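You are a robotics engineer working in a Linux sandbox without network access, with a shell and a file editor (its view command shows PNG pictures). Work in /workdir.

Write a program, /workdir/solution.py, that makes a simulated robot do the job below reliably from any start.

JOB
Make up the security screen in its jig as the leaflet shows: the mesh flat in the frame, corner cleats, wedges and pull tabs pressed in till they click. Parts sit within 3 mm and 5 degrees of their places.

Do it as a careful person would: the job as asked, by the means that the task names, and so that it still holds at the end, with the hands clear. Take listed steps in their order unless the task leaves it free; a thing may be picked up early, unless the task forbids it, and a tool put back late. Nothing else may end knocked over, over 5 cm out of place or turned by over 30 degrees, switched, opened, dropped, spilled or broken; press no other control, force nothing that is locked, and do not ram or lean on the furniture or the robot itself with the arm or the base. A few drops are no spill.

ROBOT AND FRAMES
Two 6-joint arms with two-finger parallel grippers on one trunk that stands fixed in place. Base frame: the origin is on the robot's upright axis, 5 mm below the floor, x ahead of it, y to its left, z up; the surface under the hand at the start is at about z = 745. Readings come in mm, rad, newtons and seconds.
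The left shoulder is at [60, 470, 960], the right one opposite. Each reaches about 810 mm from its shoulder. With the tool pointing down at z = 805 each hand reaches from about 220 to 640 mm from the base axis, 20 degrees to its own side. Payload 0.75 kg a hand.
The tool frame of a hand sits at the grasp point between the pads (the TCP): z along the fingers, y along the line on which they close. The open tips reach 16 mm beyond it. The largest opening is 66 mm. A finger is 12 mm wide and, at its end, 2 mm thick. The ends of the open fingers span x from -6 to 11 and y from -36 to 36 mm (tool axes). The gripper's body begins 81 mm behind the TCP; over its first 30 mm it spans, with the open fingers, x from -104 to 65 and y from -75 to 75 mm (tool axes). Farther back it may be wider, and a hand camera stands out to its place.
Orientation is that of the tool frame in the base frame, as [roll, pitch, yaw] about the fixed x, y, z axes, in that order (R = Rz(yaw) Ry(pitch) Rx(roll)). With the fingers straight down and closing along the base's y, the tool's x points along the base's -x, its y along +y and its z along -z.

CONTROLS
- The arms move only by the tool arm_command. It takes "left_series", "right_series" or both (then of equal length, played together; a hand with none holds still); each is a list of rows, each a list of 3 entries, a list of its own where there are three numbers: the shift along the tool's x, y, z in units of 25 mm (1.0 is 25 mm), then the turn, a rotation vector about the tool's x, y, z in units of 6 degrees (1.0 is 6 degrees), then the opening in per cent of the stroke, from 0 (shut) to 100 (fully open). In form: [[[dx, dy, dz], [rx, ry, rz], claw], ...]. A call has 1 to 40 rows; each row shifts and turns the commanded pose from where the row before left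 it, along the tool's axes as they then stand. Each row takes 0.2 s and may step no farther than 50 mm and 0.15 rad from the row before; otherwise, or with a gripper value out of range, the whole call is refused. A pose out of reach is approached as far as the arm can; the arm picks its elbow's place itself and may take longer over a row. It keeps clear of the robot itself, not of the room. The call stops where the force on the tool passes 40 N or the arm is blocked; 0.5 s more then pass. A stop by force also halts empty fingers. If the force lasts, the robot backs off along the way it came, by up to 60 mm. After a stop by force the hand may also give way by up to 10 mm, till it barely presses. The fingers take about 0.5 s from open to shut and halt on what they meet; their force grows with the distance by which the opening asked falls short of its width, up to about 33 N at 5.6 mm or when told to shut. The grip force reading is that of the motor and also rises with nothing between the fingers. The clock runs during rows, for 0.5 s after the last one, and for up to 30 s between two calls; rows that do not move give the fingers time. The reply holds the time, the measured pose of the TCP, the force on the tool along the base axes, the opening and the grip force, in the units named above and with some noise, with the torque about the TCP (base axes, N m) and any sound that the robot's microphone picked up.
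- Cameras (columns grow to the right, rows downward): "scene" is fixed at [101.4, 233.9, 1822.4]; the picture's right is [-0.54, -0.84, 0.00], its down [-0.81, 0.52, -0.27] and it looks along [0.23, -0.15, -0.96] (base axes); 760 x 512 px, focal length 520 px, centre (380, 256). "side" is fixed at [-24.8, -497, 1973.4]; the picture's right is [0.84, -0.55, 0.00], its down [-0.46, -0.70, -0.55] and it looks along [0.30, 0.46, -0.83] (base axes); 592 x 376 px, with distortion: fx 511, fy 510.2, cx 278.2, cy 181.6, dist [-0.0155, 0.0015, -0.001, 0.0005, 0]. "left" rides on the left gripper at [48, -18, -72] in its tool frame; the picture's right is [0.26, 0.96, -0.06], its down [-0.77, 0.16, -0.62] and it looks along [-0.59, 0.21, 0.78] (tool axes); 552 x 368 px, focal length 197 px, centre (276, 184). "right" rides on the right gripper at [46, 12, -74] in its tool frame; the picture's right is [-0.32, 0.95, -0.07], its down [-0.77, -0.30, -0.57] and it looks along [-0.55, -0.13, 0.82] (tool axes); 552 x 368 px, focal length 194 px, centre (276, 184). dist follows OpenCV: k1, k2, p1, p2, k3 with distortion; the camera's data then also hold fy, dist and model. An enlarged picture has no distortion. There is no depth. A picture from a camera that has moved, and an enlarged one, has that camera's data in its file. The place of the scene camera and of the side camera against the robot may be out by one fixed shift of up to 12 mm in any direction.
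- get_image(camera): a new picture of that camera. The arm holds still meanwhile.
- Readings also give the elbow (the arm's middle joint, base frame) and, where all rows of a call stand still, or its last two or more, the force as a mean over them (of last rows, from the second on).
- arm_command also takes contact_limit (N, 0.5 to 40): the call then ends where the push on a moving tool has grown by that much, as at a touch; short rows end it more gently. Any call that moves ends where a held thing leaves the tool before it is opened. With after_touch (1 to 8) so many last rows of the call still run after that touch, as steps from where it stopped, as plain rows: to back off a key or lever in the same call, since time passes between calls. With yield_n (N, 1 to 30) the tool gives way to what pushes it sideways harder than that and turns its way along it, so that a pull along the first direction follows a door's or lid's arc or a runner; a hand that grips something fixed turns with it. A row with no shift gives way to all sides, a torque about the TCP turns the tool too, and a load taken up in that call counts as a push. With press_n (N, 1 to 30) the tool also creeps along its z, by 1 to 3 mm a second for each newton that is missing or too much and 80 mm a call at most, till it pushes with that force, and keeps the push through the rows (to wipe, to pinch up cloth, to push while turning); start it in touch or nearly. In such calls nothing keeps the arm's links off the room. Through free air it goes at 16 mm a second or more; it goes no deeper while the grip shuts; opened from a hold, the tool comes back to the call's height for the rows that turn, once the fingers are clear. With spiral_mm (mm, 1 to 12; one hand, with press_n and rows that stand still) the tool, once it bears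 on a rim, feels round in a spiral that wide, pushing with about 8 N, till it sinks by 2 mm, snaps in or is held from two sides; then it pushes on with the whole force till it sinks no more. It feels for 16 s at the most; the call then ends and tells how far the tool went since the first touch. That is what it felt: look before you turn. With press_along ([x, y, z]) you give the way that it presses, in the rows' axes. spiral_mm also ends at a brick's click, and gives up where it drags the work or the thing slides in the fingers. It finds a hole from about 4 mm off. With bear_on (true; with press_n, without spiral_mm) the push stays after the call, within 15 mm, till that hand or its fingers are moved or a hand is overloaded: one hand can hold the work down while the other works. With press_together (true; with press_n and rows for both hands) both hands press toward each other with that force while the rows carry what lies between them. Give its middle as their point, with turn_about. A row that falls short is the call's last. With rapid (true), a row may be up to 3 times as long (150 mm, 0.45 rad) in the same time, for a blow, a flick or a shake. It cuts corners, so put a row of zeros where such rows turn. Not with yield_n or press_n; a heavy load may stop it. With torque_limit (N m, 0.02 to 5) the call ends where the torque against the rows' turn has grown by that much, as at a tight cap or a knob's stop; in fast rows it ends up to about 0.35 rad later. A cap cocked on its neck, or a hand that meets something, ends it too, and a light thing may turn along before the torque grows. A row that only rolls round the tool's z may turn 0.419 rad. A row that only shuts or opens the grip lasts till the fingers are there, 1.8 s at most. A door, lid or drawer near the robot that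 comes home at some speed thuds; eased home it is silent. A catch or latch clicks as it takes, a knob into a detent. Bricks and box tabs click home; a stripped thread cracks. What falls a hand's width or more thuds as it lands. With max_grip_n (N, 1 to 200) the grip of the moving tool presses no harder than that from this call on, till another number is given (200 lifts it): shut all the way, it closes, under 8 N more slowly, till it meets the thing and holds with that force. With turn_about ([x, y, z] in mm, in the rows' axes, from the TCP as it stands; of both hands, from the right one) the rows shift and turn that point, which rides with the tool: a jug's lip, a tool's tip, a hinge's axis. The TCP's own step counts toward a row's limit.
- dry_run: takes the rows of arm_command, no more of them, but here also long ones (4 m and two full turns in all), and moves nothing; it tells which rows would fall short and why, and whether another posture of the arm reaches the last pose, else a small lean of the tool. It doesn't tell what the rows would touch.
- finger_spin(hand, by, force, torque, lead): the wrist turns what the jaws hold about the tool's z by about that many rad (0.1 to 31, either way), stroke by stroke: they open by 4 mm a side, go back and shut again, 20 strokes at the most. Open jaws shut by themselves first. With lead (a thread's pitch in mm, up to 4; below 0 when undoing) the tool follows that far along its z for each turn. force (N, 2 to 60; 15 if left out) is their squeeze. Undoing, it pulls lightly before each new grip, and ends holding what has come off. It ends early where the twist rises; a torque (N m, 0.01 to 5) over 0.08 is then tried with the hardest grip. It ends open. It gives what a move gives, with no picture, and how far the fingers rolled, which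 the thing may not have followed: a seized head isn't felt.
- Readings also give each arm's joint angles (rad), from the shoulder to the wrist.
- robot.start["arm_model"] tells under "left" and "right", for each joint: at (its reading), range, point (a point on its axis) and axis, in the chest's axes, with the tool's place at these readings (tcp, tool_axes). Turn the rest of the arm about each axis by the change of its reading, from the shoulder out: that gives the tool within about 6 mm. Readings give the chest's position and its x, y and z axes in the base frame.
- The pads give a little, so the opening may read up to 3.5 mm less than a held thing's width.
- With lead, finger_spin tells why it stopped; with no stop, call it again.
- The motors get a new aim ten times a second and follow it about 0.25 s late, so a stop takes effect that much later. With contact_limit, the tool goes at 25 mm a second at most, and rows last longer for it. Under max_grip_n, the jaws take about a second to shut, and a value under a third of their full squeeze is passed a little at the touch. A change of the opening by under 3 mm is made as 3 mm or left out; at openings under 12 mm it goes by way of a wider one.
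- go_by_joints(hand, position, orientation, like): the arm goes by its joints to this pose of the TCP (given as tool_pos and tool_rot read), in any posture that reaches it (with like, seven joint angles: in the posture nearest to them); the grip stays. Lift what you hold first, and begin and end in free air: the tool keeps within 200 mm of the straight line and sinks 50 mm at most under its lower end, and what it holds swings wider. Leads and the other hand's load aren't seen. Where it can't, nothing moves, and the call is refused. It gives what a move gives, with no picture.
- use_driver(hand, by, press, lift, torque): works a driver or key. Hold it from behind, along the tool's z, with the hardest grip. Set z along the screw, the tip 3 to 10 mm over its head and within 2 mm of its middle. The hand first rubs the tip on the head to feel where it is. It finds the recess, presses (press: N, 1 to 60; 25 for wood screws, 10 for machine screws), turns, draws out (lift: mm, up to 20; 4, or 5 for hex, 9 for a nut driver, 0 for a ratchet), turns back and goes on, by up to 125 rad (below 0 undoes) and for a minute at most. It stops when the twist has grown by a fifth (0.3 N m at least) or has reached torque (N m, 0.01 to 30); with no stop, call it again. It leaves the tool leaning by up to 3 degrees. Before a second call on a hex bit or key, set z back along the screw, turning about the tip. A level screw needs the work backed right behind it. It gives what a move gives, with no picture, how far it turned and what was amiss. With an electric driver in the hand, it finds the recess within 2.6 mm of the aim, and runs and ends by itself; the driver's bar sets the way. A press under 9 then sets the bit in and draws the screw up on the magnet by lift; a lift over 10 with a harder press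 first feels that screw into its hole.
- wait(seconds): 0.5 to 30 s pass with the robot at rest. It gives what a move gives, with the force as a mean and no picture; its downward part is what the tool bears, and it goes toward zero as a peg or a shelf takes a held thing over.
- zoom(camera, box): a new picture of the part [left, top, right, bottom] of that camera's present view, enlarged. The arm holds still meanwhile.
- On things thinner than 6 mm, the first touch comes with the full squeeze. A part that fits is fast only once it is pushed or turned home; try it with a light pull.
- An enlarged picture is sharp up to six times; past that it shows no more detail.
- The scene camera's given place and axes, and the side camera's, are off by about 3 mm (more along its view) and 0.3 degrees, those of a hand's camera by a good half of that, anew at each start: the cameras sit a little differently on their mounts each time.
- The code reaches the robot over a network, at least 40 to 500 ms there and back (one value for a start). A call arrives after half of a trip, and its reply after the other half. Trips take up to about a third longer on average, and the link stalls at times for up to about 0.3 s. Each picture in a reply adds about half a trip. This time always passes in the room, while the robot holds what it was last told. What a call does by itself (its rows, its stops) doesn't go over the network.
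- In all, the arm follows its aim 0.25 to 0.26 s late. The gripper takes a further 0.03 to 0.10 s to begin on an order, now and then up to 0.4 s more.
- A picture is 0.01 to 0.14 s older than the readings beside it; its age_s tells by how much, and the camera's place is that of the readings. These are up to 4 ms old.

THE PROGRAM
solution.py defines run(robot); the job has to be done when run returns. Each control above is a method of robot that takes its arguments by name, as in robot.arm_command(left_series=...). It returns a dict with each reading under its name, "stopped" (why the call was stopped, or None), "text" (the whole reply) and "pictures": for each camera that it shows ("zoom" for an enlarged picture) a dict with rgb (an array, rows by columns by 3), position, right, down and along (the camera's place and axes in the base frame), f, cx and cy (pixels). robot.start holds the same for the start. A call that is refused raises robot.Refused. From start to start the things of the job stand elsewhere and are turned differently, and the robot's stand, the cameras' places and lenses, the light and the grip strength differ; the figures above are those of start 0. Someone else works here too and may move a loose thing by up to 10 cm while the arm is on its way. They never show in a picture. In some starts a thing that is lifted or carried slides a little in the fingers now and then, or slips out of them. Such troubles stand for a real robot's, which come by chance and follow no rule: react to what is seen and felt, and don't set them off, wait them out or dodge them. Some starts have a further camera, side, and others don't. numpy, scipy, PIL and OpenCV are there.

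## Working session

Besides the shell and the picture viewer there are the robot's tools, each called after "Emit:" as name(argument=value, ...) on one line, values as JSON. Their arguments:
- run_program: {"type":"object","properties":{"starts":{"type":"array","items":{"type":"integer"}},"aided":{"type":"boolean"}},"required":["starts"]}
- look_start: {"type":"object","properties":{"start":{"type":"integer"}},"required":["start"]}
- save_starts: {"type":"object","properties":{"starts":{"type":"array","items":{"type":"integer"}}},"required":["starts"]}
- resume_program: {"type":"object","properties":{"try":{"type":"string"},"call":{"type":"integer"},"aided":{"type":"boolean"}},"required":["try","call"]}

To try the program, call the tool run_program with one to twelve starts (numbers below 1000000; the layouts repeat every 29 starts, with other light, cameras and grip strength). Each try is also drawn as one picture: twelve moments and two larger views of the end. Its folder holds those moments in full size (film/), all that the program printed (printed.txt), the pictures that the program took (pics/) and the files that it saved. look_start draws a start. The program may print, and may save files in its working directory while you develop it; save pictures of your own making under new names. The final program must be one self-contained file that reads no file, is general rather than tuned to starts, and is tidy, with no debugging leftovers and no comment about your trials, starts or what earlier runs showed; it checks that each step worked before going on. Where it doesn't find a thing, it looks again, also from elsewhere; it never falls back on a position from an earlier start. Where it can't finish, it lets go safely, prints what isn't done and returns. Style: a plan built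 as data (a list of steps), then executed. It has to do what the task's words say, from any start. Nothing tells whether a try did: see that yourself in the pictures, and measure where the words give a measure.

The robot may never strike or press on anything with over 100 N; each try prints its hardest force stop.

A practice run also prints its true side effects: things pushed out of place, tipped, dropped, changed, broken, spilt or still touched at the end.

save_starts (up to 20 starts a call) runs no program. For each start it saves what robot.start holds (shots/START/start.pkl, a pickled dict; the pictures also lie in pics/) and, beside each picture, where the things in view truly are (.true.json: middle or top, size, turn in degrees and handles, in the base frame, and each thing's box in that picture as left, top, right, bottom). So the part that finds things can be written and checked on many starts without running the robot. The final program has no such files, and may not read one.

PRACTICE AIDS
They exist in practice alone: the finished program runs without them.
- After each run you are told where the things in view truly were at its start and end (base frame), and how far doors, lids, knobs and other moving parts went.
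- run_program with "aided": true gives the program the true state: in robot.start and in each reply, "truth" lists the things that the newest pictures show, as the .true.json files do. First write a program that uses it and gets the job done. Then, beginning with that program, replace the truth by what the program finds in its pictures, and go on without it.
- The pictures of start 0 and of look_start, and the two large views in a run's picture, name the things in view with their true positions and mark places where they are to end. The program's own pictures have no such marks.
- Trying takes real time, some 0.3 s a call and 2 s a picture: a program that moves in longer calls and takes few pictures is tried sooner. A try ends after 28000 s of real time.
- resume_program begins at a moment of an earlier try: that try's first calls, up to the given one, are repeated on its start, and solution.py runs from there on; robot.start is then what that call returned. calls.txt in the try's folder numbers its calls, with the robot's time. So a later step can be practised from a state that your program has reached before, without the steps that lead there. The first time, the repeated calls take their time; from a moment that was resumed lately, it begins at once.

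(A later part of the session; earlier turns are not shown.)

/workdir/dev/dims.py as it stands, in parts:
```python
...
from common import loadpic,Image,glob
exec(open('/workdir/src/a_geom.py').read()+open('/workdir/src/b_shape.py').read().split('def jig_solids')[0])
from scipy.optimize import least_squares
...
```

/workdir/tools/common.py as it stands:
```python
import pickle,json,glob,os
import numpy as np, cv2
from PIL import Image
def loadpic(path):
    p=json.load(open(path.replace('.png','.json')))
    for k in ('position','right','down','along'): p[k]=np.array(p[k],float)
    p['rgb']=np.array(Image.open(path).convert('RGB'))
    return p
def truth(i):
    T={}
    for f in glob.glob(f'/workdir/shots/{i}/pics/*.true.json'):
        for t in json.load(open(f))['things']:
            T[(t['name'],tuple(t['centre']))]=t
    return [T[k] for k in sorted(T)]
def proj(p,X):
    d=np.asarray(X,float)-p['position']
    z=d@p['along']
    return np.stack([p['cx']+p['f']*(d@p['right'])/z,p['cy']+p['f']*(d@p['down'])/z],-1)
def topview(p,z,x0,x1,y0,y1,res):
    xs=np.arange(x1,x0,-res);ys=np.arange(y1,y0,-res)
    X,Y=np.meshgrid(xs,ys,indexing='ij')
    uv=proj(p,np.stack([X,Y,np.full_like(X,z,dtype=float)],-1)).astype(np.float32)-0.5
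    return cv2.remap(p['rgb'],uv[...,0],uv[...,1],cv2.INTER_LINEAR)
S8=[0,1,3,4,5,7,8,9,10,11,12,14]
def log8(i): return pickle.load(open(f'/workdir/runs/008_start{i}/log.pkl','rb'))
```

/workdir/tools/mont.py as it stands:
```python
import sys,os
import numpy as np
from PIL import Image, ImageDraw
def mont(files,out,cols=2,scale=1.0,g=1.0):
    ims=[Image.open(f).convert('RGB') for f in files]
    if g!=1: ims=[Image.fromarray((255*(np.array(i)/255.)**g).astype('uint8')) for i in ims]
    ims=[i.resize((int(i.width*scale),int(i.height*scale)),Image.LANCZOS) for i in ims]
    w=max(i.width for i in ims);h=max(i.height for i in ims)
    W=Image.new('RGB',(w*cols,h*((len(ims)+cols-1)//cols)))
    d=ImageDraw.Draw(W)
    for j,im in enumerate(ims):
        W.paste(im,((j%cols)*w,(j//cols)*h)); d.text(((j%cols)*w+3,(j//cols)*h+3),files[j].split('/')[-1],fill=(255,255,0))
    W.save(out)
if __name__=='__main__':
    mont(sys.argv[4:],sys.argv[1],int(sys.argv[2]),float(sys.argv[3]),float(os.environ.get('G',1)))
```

View /workdir/start0/pics/000_scene.png

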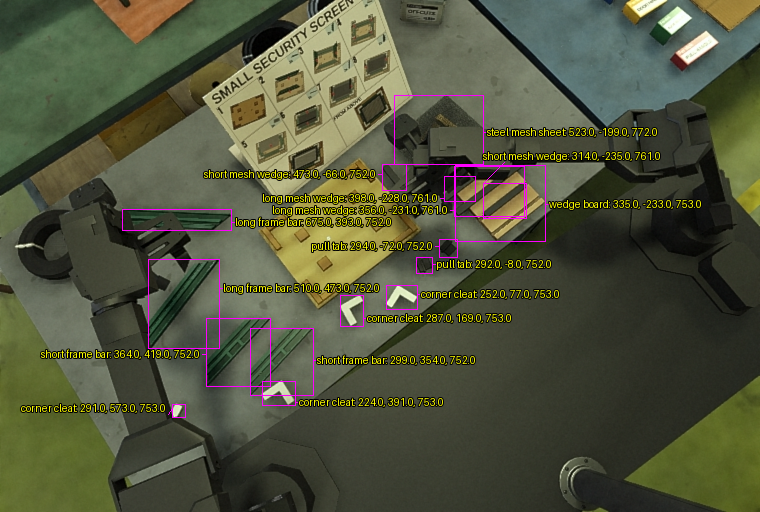

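```bash
cd /workdir && G=0.8 python3 tools/mont.py /tmp/a.png 3 0.85 runs/008_start0/pics/028_left.png runs/008_start0/pics/033_left.png runs/008_start3/pics/028_left.png runs/008_start5/pics/031_left.png runs/008_start7/pics/017_left.png runs/008_start12/pics/031_left.png; ls runs; cat runs/008_start0/printed.txt | head; python3 - <<'E'
import sys; sys.path.insert(0,'/workdir/tools')
from common import *
for t in truth(0): print({k:v for k,v in t.items() if k!='box'})
E
```

```text
002_start3
003_start0
004_start0
005_start0
006_start0
007_start0
008_start0
008_start1
008_start10
008_start11
008_start12
008_start14
008_start3
008_start4
008_start5
008_start7
008_start8
008_start9
{'name': 'corner cleat', 'centre': [224.0, 391.0, 753.0], 'size': [48.0, 48.0, 16.0], 'yaw': 1.0, 'tilt': 0, 'foot_top_z': [745.0, 760.0]}
{'name': 'corner cleat', 'centre': [252.0, 77.0, 753.0], 'size': [48.0, 48.0, 16.0], 'yaw': 25.0, 'tilt': 0, 'foot_top_z': [745.0, 760.0]}
{'name': 'corner cleat', 'centre': [287.0, 169.0, 753.0], 'size': [48.0, 48.0, 16.0], 'yaw': 87.0, 'tilt': 0, 'foot_top_z': [745.0, 760.0]}
{'name': 'corner cleat', 'centre': [291.0, 573.0, 753.0], 'size': [48.0, 48.0, 16.0], 'yaw': 123.0, 'tilt': 0, 'foot_top_z': [745.0, 760.0]}
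{'name': 'long frame bar', 'centre': [510.0, 473.0, 752.0], 'size': [240.0, 36.0, 14.0], 'yaw': -66.0, 'tilt': 0, 'foot_top_z': [745.0, 759.0]}
{'name': 'long frame bar', 'centre': [675.0, 393.0, 752.0], 'size': [240.0, 36.0, 14.0], 'yaw': 54.0, 'tilt': 0, 'foot_top_z': [745.0, 759.0]}
{'name': 'long mesh wedge', 'centre': [356.0, -231.0, 761.0], 'size': [207.0, 16.0, 15.0], 'yaw': -85.0, 'tilt': 0, 'foot_top_z': [754.0, 769.0]}
{'name': 'long mesh wedge', 'centre': [398.0, -228.0, 761.0], 'size': [207.0, 16.0, 15.0], 'yaw': -85.0, 'tilt': 0, 'foot_top_z': [754.0, 769.0]}
{'name': 'pull tab', 'centre': [292.0, -8.0, 752.0], 'size': [32.0, 13.0, 29.0], 'yaw': -11.0, 'tilt': 90, 'foot_top_z': [745.0, 758.0]}
{'name': 'pull tab', 'centre': [294.0, -72.0, 752.0], 'size': [32.0, 13.0, 29.0], 'yaw': -77.0, 'tilt': 90, 'foot_top_z': [745.0, 758.0]}
{'name': 'short frame bar', 'centre': [299.0, 354.0, 752.0], 'size': [179.0, 36.0, 14.0], 'yaw': -75.0, 'tilt': 0, 'foot_top_z': [745.0, 759.0]}
{'name': 'short frame bar', 'centre': [364.0, 419.0, 752.0], 'size': [179.0, 36.0, 14.0], 'yaw': -74.0, 'tilt': 0, 'foot_top_z': [745.0, 759.0]}
{'name': 'short mesh wedge', 'centre': [314.0, -235.0, 761.0], 'size': [114.0, 16.0, 15.0], 'yaw': 95.0, 'tilt': 0, 'foot_top_z': [754.0, 769.0]}
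{'name': 'short mesh wedge', 'centre': [473.0, -66.0, 752.0], 'size': [114.0, 16.0, 15.0], 'yaw': 3.0, 'tilt': 0, 'foot_top_z': [745.0, 760.0]}
{'name': 'steel mesh sheet', 'centre': [523.0, -199.0, 772.0], 'size': [180.0, 120.0, 2.0], 'yaw': -80.0, 'tilt': 0, 'foot_top_z': [771.0, 773.0]}
{'name': 'wedge board', 'centre': [335.0, -233.0, 753.0], 'size': [140.0, 156.0, 16.0], 'yaw': -85.0, 'tilt': 0, 'foot_top_z': [745.0, 761.0]}Traceback (most recent call last):
  File "/workdir/tools/mont.py", line 15, in <module>
    mont(sys.argv[4:],sys.argv[1],int(sys.argv[2]),float(sys.argv[3]),float(os.environ.get('G',1)))
    ~~~~^^^^^^^^^^^^^^^^^^^^^^^^^^^^^^^^^^^^^^^^^^^^^^^^^^^^^^^^^^^^^^^^^^^^^^^^^^^^^^^^^^^^^^^^^^^
  File "/workdir/tools/mont.py", line 5, in mont
    ims=[Image.open(f).convert('RGB') for f in files]
         ~~~~~~~~~~^^^
    fp = builtins.open(filename, "rb")
FileNotFoundError: [Errno 2] No such file or directory: 'runs/008_start5/pics/031_left.png'
```

View /tmp/a.png

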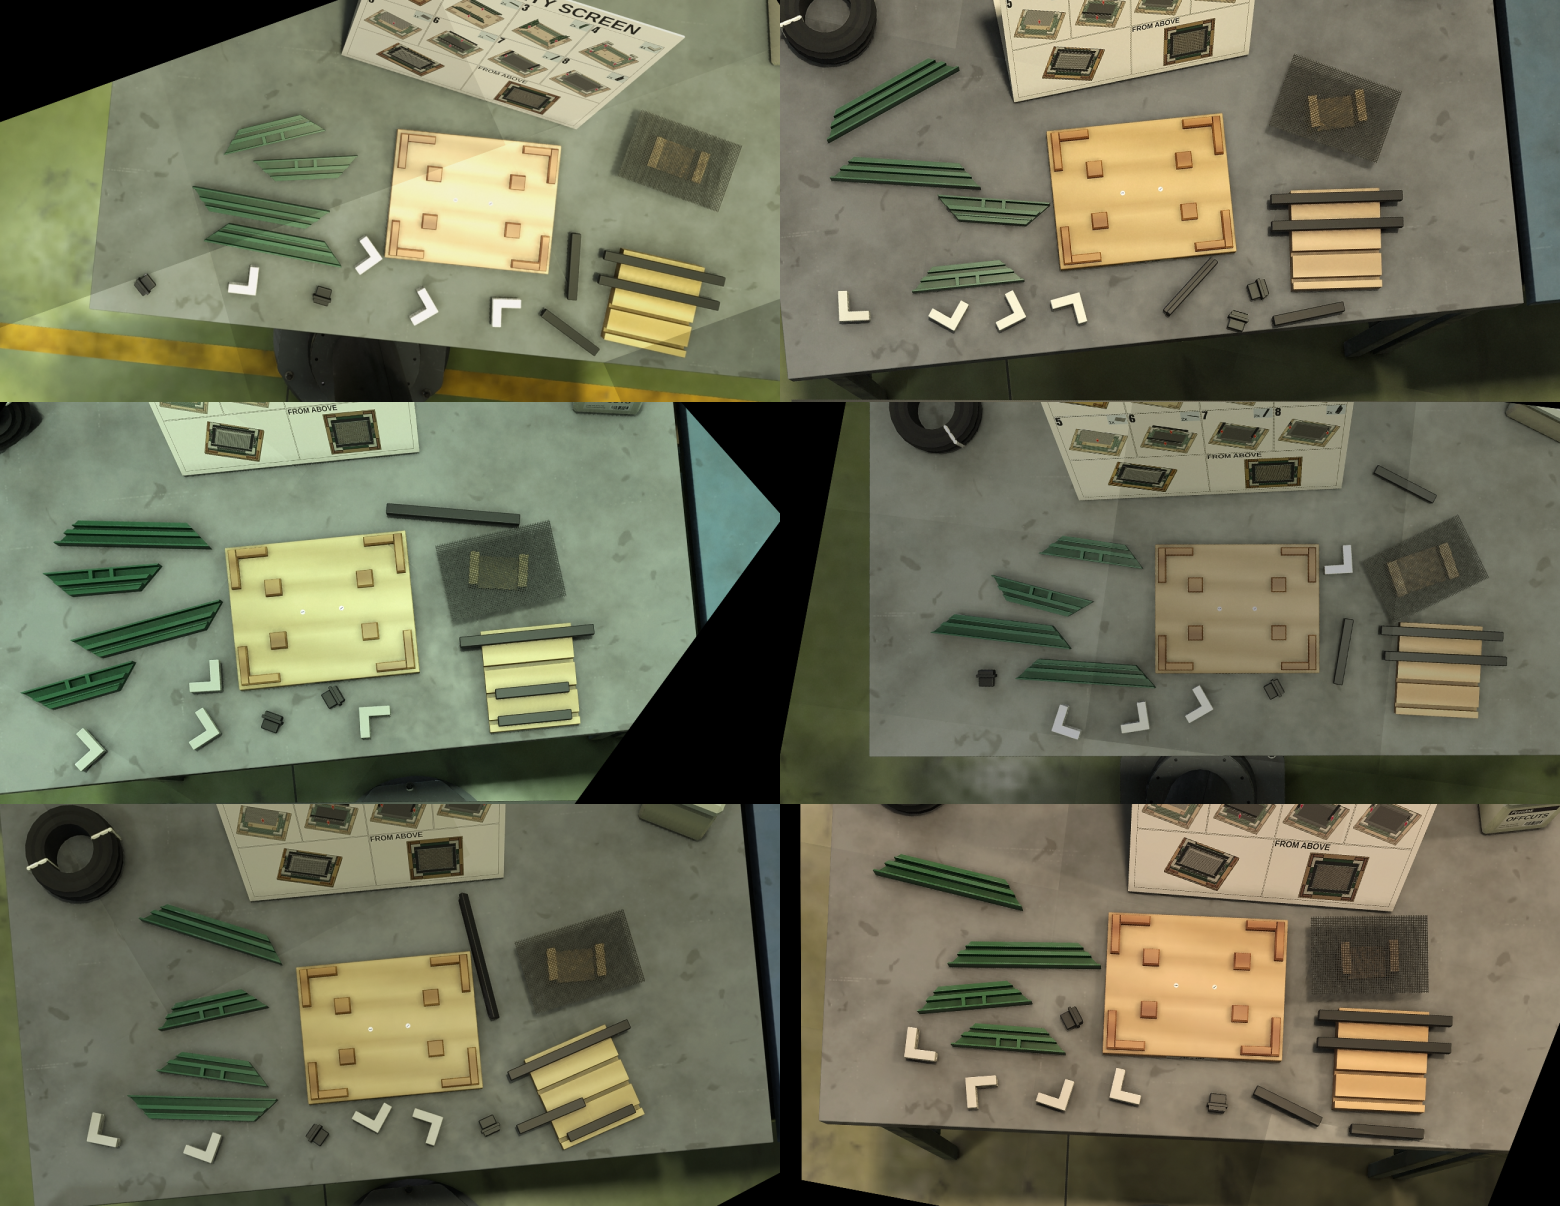

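```bash
cd /workdir && F=""; for s in 0 3 5 7 11 12; do F="$F $(ls runs/008_start$s/pics/*_left.png | sed -n 8p)"; done; G=0.8 python3 tools/mont.py /tmp/a.png 3 0.85 $F
```

```text
(no output)
```

View /tmp/a.png

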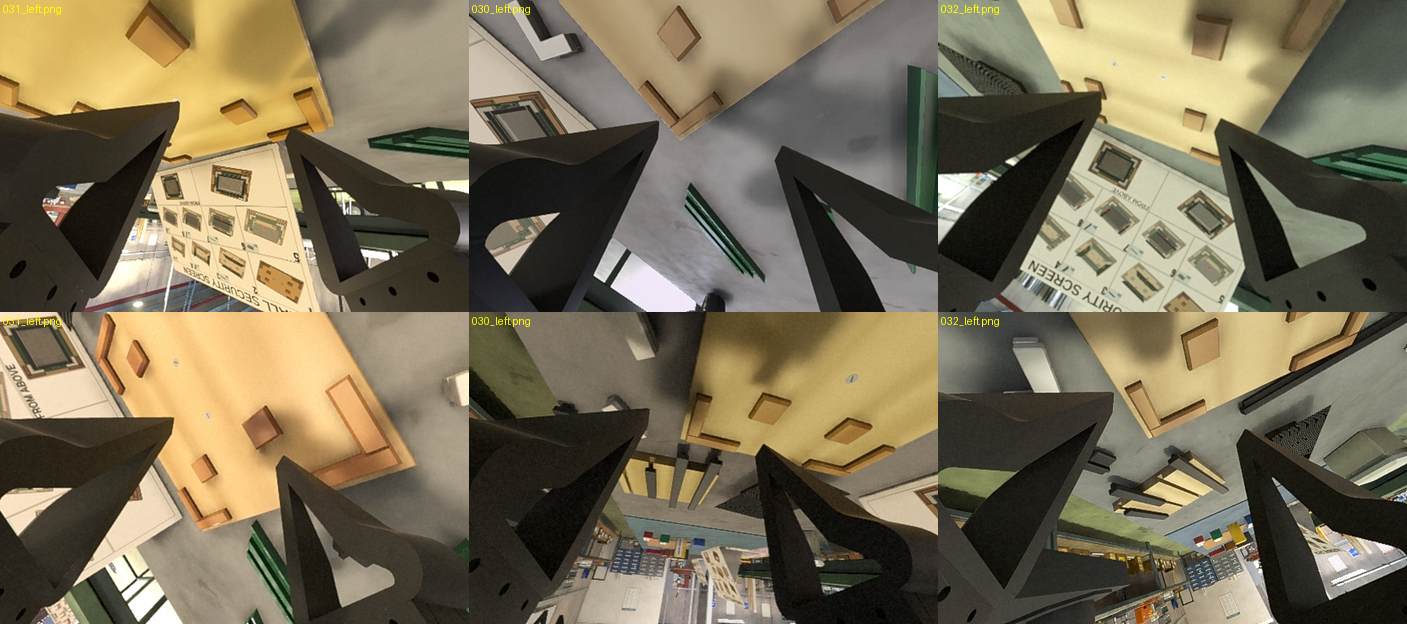

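```bash
cd /workdir && cp src/b_shape.py dev/old_shape.py && sed -i "s#/workdir/src/b_shape.py#/workdir/dev/old_shape.py#" dev/dims.py && cat dev/dims_rest.py | head -40; cat dev/dims_bar.py | head -14; python3 - <<'E'
import sys; sys.path.insert(0,'/workdir/tools')
from common import *
L=log8(8)
T=[l[1] for l in L if l[0]=='tile']
for t in truth(8):
    if 'wedge' in t['name']: print(t['name'],t['centre'],t['size'],t['yaw'],t['tilt'])
E
ls runs/004_start0/pics/*.png | wc -l; ls runs/00[23567]*/pics/*.png | wc -l
```

```text
exec(open('/workdir/dev/dims.py').read())
def add(f,o,i,T=None,mask=None):
    p=loadpic('/workdir/runs/'+f+'.png'); T=pnp(p,o,i) if T is None else aim(p,inv(campose(p))@T,o,i)
    V.append(dict(p=p,T=T,sd=(10,0.05)))
    if mask is not None:
        m=cv2.dilate(mask(p['rgb'].astype(float)).astype('u1'),np.ones((5,5))); h,w=m.shape
        V[-1]['mask']=lambda uv,P:m[np.clip(uv[:,1].astype(int),0,h-1),np.clip(uv[:,0].astype(int),0,w-1)]>0
def back(box,k,rot,off,pt):
    w,h=(box[2]-box[0])*k,(box[3]-box[1])*k; d=np.array(pt,float)-off-[w/2,h/2]; a=rot*DEG
    return (d@np.array([[np.cos(a),np.sin(a)],[-np.sin(a),np.cos(a)]])+[w/2,h/2])/k+box[:2]-0.5
def cleat(L,W,H,hp,r,p0,p1,pl,cw,ch):
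    return [block((0,L),(0,W),(hp,H),r),block((0,W),(0,L),(hp,H),r),block((p0,pl),(p0,p1),(0,hp),foot=(cw,ch)),block((p0,p1),(p0,pl),(0,hp),foot=(cw,ch))]
V=[]
top=[[0,0,15.3],[48,0,15.3],[48,15,15.3],[15,15,15.3],[15,48,15.3],[0,48,15.3]]
add('004_start0/pics/055_zoom',top,[[381,235],[301,76],[237,100],[300,216],[169,263],[200,298]])
add('004_start0/pics/061_zoom',top,[[392,148],[157,122],[157,181],[314,197],[295,300],[350,304]])
add('004_start0/pics/067_zoom',top,[[300,92],[141,215],[187,249],[297,178],[391,259],[440,230]])
light=lambda r:(r[...,1]>75)&(r[...,0]<1.1*r[...,1])
add('007_start0/pics/024_zoom',[[0,0,15.3],[0,48,15.3],[48,0,15.3],[48,16,15.3],[0,48,7.6],[0,0,7.6]],back((135,135,315,245),3,169,(500,520),[[1005,638],[552,645],[920,571],[812,573],[553,720],[1003,708]]),mask=light)
add('007_start0/pics/029_zoom',[[0,48,15.3],[16,48,15.3],[16,16,15.3],[48,16,15.3],[48,0,15.3],[14,46,0]],[[343,168],[322,183],[246,203],[150,233],[143,222],[307,135]],mask=light);V.pop()
add(Z4[16][14:-4],top,[[169,48],[82,80],[90,102],[151,83],[176,133],[208,124]]);V.pop()
add(Z4[15][14:-4],top,np.array([[141,233],[68,262],[76,281],[125,261],[147,306],[179,293]])*[592/480,376/320])
add(Z4[1][14:-4],top,np.array([[310,262],[331,325],[359,315],[344,273],[398,243],[387,219]])*[760/480,512/320])
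fitdims(cleat,dict(L=48,W=15,H=15.6,hp=7.7,r=1.2,p0=2.4,p1=14.2,pl=46.5,cw=1.2,ch=1.8),dict(L=.02,H=0.2,r=.3),V[:4],[(9,0)]*3+[(6,1)]*3+[(3,1)]*4+[(2,1)]*6+[(1.5,1)]*4,cols=6,g=.8,out='/tmp/a1.png')
def tab(FL,FW,z0,z1,H,nl,nw,pl,pw,cw,ch,r1,r2):
    return [block((-FL,FL),(-FW,FW),(z0,z1),r1),block((-nl,nl),(-nw,nw),(z1,H),r2),block((-pl,pl),(-pw,pw),(0,z0),foot=(cw,ch))]
V=[]
T=shift(294,-72,751.6)@turn(Z*-77*DEG)@turn(X*90*DEG)@shift(0,0,-14.3)
add('004_start0/pics/080_zoom',[[16,6.7,9.6],[-16,6.7,9.6],[13,5,28],[-13,5,28]],[[243,152],[289,298],[352,125],[378,250]],T)
add('004_start0/pics/086_zoom',[[16,6.7,9.6],[-16,6.7,9.6],[13,5,28],[-13,5,28]],[[215,220],[410,173],[206,108],[369,76]],T)
add('004_start0/pics/092_zoom',[[-16,6.7,9.6],[16,6.7,9.6],[-13,5,28],[13,5,28]],[[138,221],[334,166],[190,282],[332,241]],T)
add('004_start0/pics/098_zoom',[[16,6.7,9.6],[-16,6.7,9.6],[13,5,28],[-13,5,28]],[[226,160],[384,258],[300,62],[426,152]],T)
for k in (10,24):
    p=loadpic(Z4[k]); g=cv2.GaussianBlur(p['rgb'][...,1],(0,0),1.5); n,lab,st,ce=cv2.connectedComponentsWithStats((g<0.66*np.median(g)).astype('u1'))
    u=pr(p,apply(inv(campose(p))@T,[[0,0,14.]]))[0]; c=ce[np.argmin(np.linalg.norm(ce-u,axis=1)+1e4*(st[:,4]<800)+1e4*(np.arange(n)==0))]
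    add(Z4[k][14:-4],[[0,0,14]],[c],T)
fitdims(tab,dict(FL=16,FW=6.7,z0=7.6,z1=12,H=28.6,nl=13,nw=4,pl=13,pw=6,cw=1.2,ch=1.5,r1=1,r2=2),dict(FL=.02,FW=0.2,H=0.2,r1=.3,r2=.3),V,[(6,0)]*4+[(4,1)]*4+[(3,1)]*4+[(2,1)]*6+[(1.5,1)]*4,cols=6,g=.5,out='/tmp/a2.png')
for v in V[4:]: print((campose(v['p'])@v['T'])[2])
def wedge(L,W,z0,H,r,tl,tw,cw,ch,o):
    return [block((-L,L),(-W,W),(z0,H),r),block((-tl,tl),(o-tw,o+tw),(0,z0),foot=(cw,ch))]
exec(open('/workdir/dev/dims.py').read())
def bar(L,v1,v2,v3,v4,v5,W,H,f1,f2,hl,hi,r0,r1,hr):
    def strip(a,b,h): return Solid([[(s*(L-a),a,0),(s*(L-b),b,0),(s*(L-b),b,h),(s*(L-a),a,h)] for s in(-1,1)])
    return [strip(0,v1,H),strip(v1,v2,f1),strip(v2,v3,H),strip(v3,v4,f2),strip(v4,v5,hi),strip(v5,W,hl)]+[block((s*r0,s*r1),(v1,v2),(f1,hr)) for s in(1,-1)]
par=dict(L=89.7,v1=2.5,v2=14.5,v3=20.5,v4=27.5,v5=29.5,W=36,H=14,f1=6,f2=6,hl=11.5,hi=14,r0=13.5,r1=19,hr=14)
B=shift(364,419,745)@turn(Z*-74*DEG)@shift(0,-18,0)
V=[]
def add(f,o,i,T=None,mask=None):
    p=loadpic('/workdir/runs/'+f+'.png'); T=pnp(p,o,i) if T is None else aim(p,inv(campose(p))@T,o,i)
    r=p['rgb'].astype(float); green=cv2.dilate((r[...,1]>1.2*r[...,0]+3).astype('u1'),np.ones((7,7))); h,w=green.shape
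    V.append(dict(p=p,T=T,sd=(10,0.05),mask=lambda uv,P:green[np.clip(uv[:,1].astype(int),0,h-1),np.clip(uv[:,0].astype(int),0,w-1)]>0))
add('004_start0/pics/038_zoom',[[-90,0,0],[-90,0,14],[-54,36,11.5]],[[226,102],[220,133],[336,279]],B)
add('004_start0/pics/044_zoom',[[90,0,0],[90,0,14],[54,36,0]],[[388,121],[398,156],[200,214]],B)
add('004_start0/pics/050_zoom',[[13.5,2.5,14],[13.5,14.5,14],[-13.5,2.5,14],[-13.5,14.5,14]],[[227,76],[213,150],[381,118],[357,184]],B)
long mesh wedge [481.0, -282.0, 753.0] [219.0, 17.0, 16.0] -88.0 0
long mesh wedge [525.0, -280.0, 753.0] [219.0, 17.0, 16.0] -88.0 0
short mesh wedge [334.0, -238.0, 744.0] [120.0, 17.0, 16.0] 102.0 0
short mesh wedge [380.0, -40.0, 744.0] [120.0, 17.0, 16.0] -42.0 90
wedge board [458.0, -283.0, 744.0] [148.0, 165.0, 17.0] -88.0 0
62
95
```

```bash
cd /workdir && G=0.6 python3 tools/mont.py /tmp/a.png 6 0.45 $(ls runs/004_start0/pics/*zoom.png | head -36)
```

```text
(no output)
```

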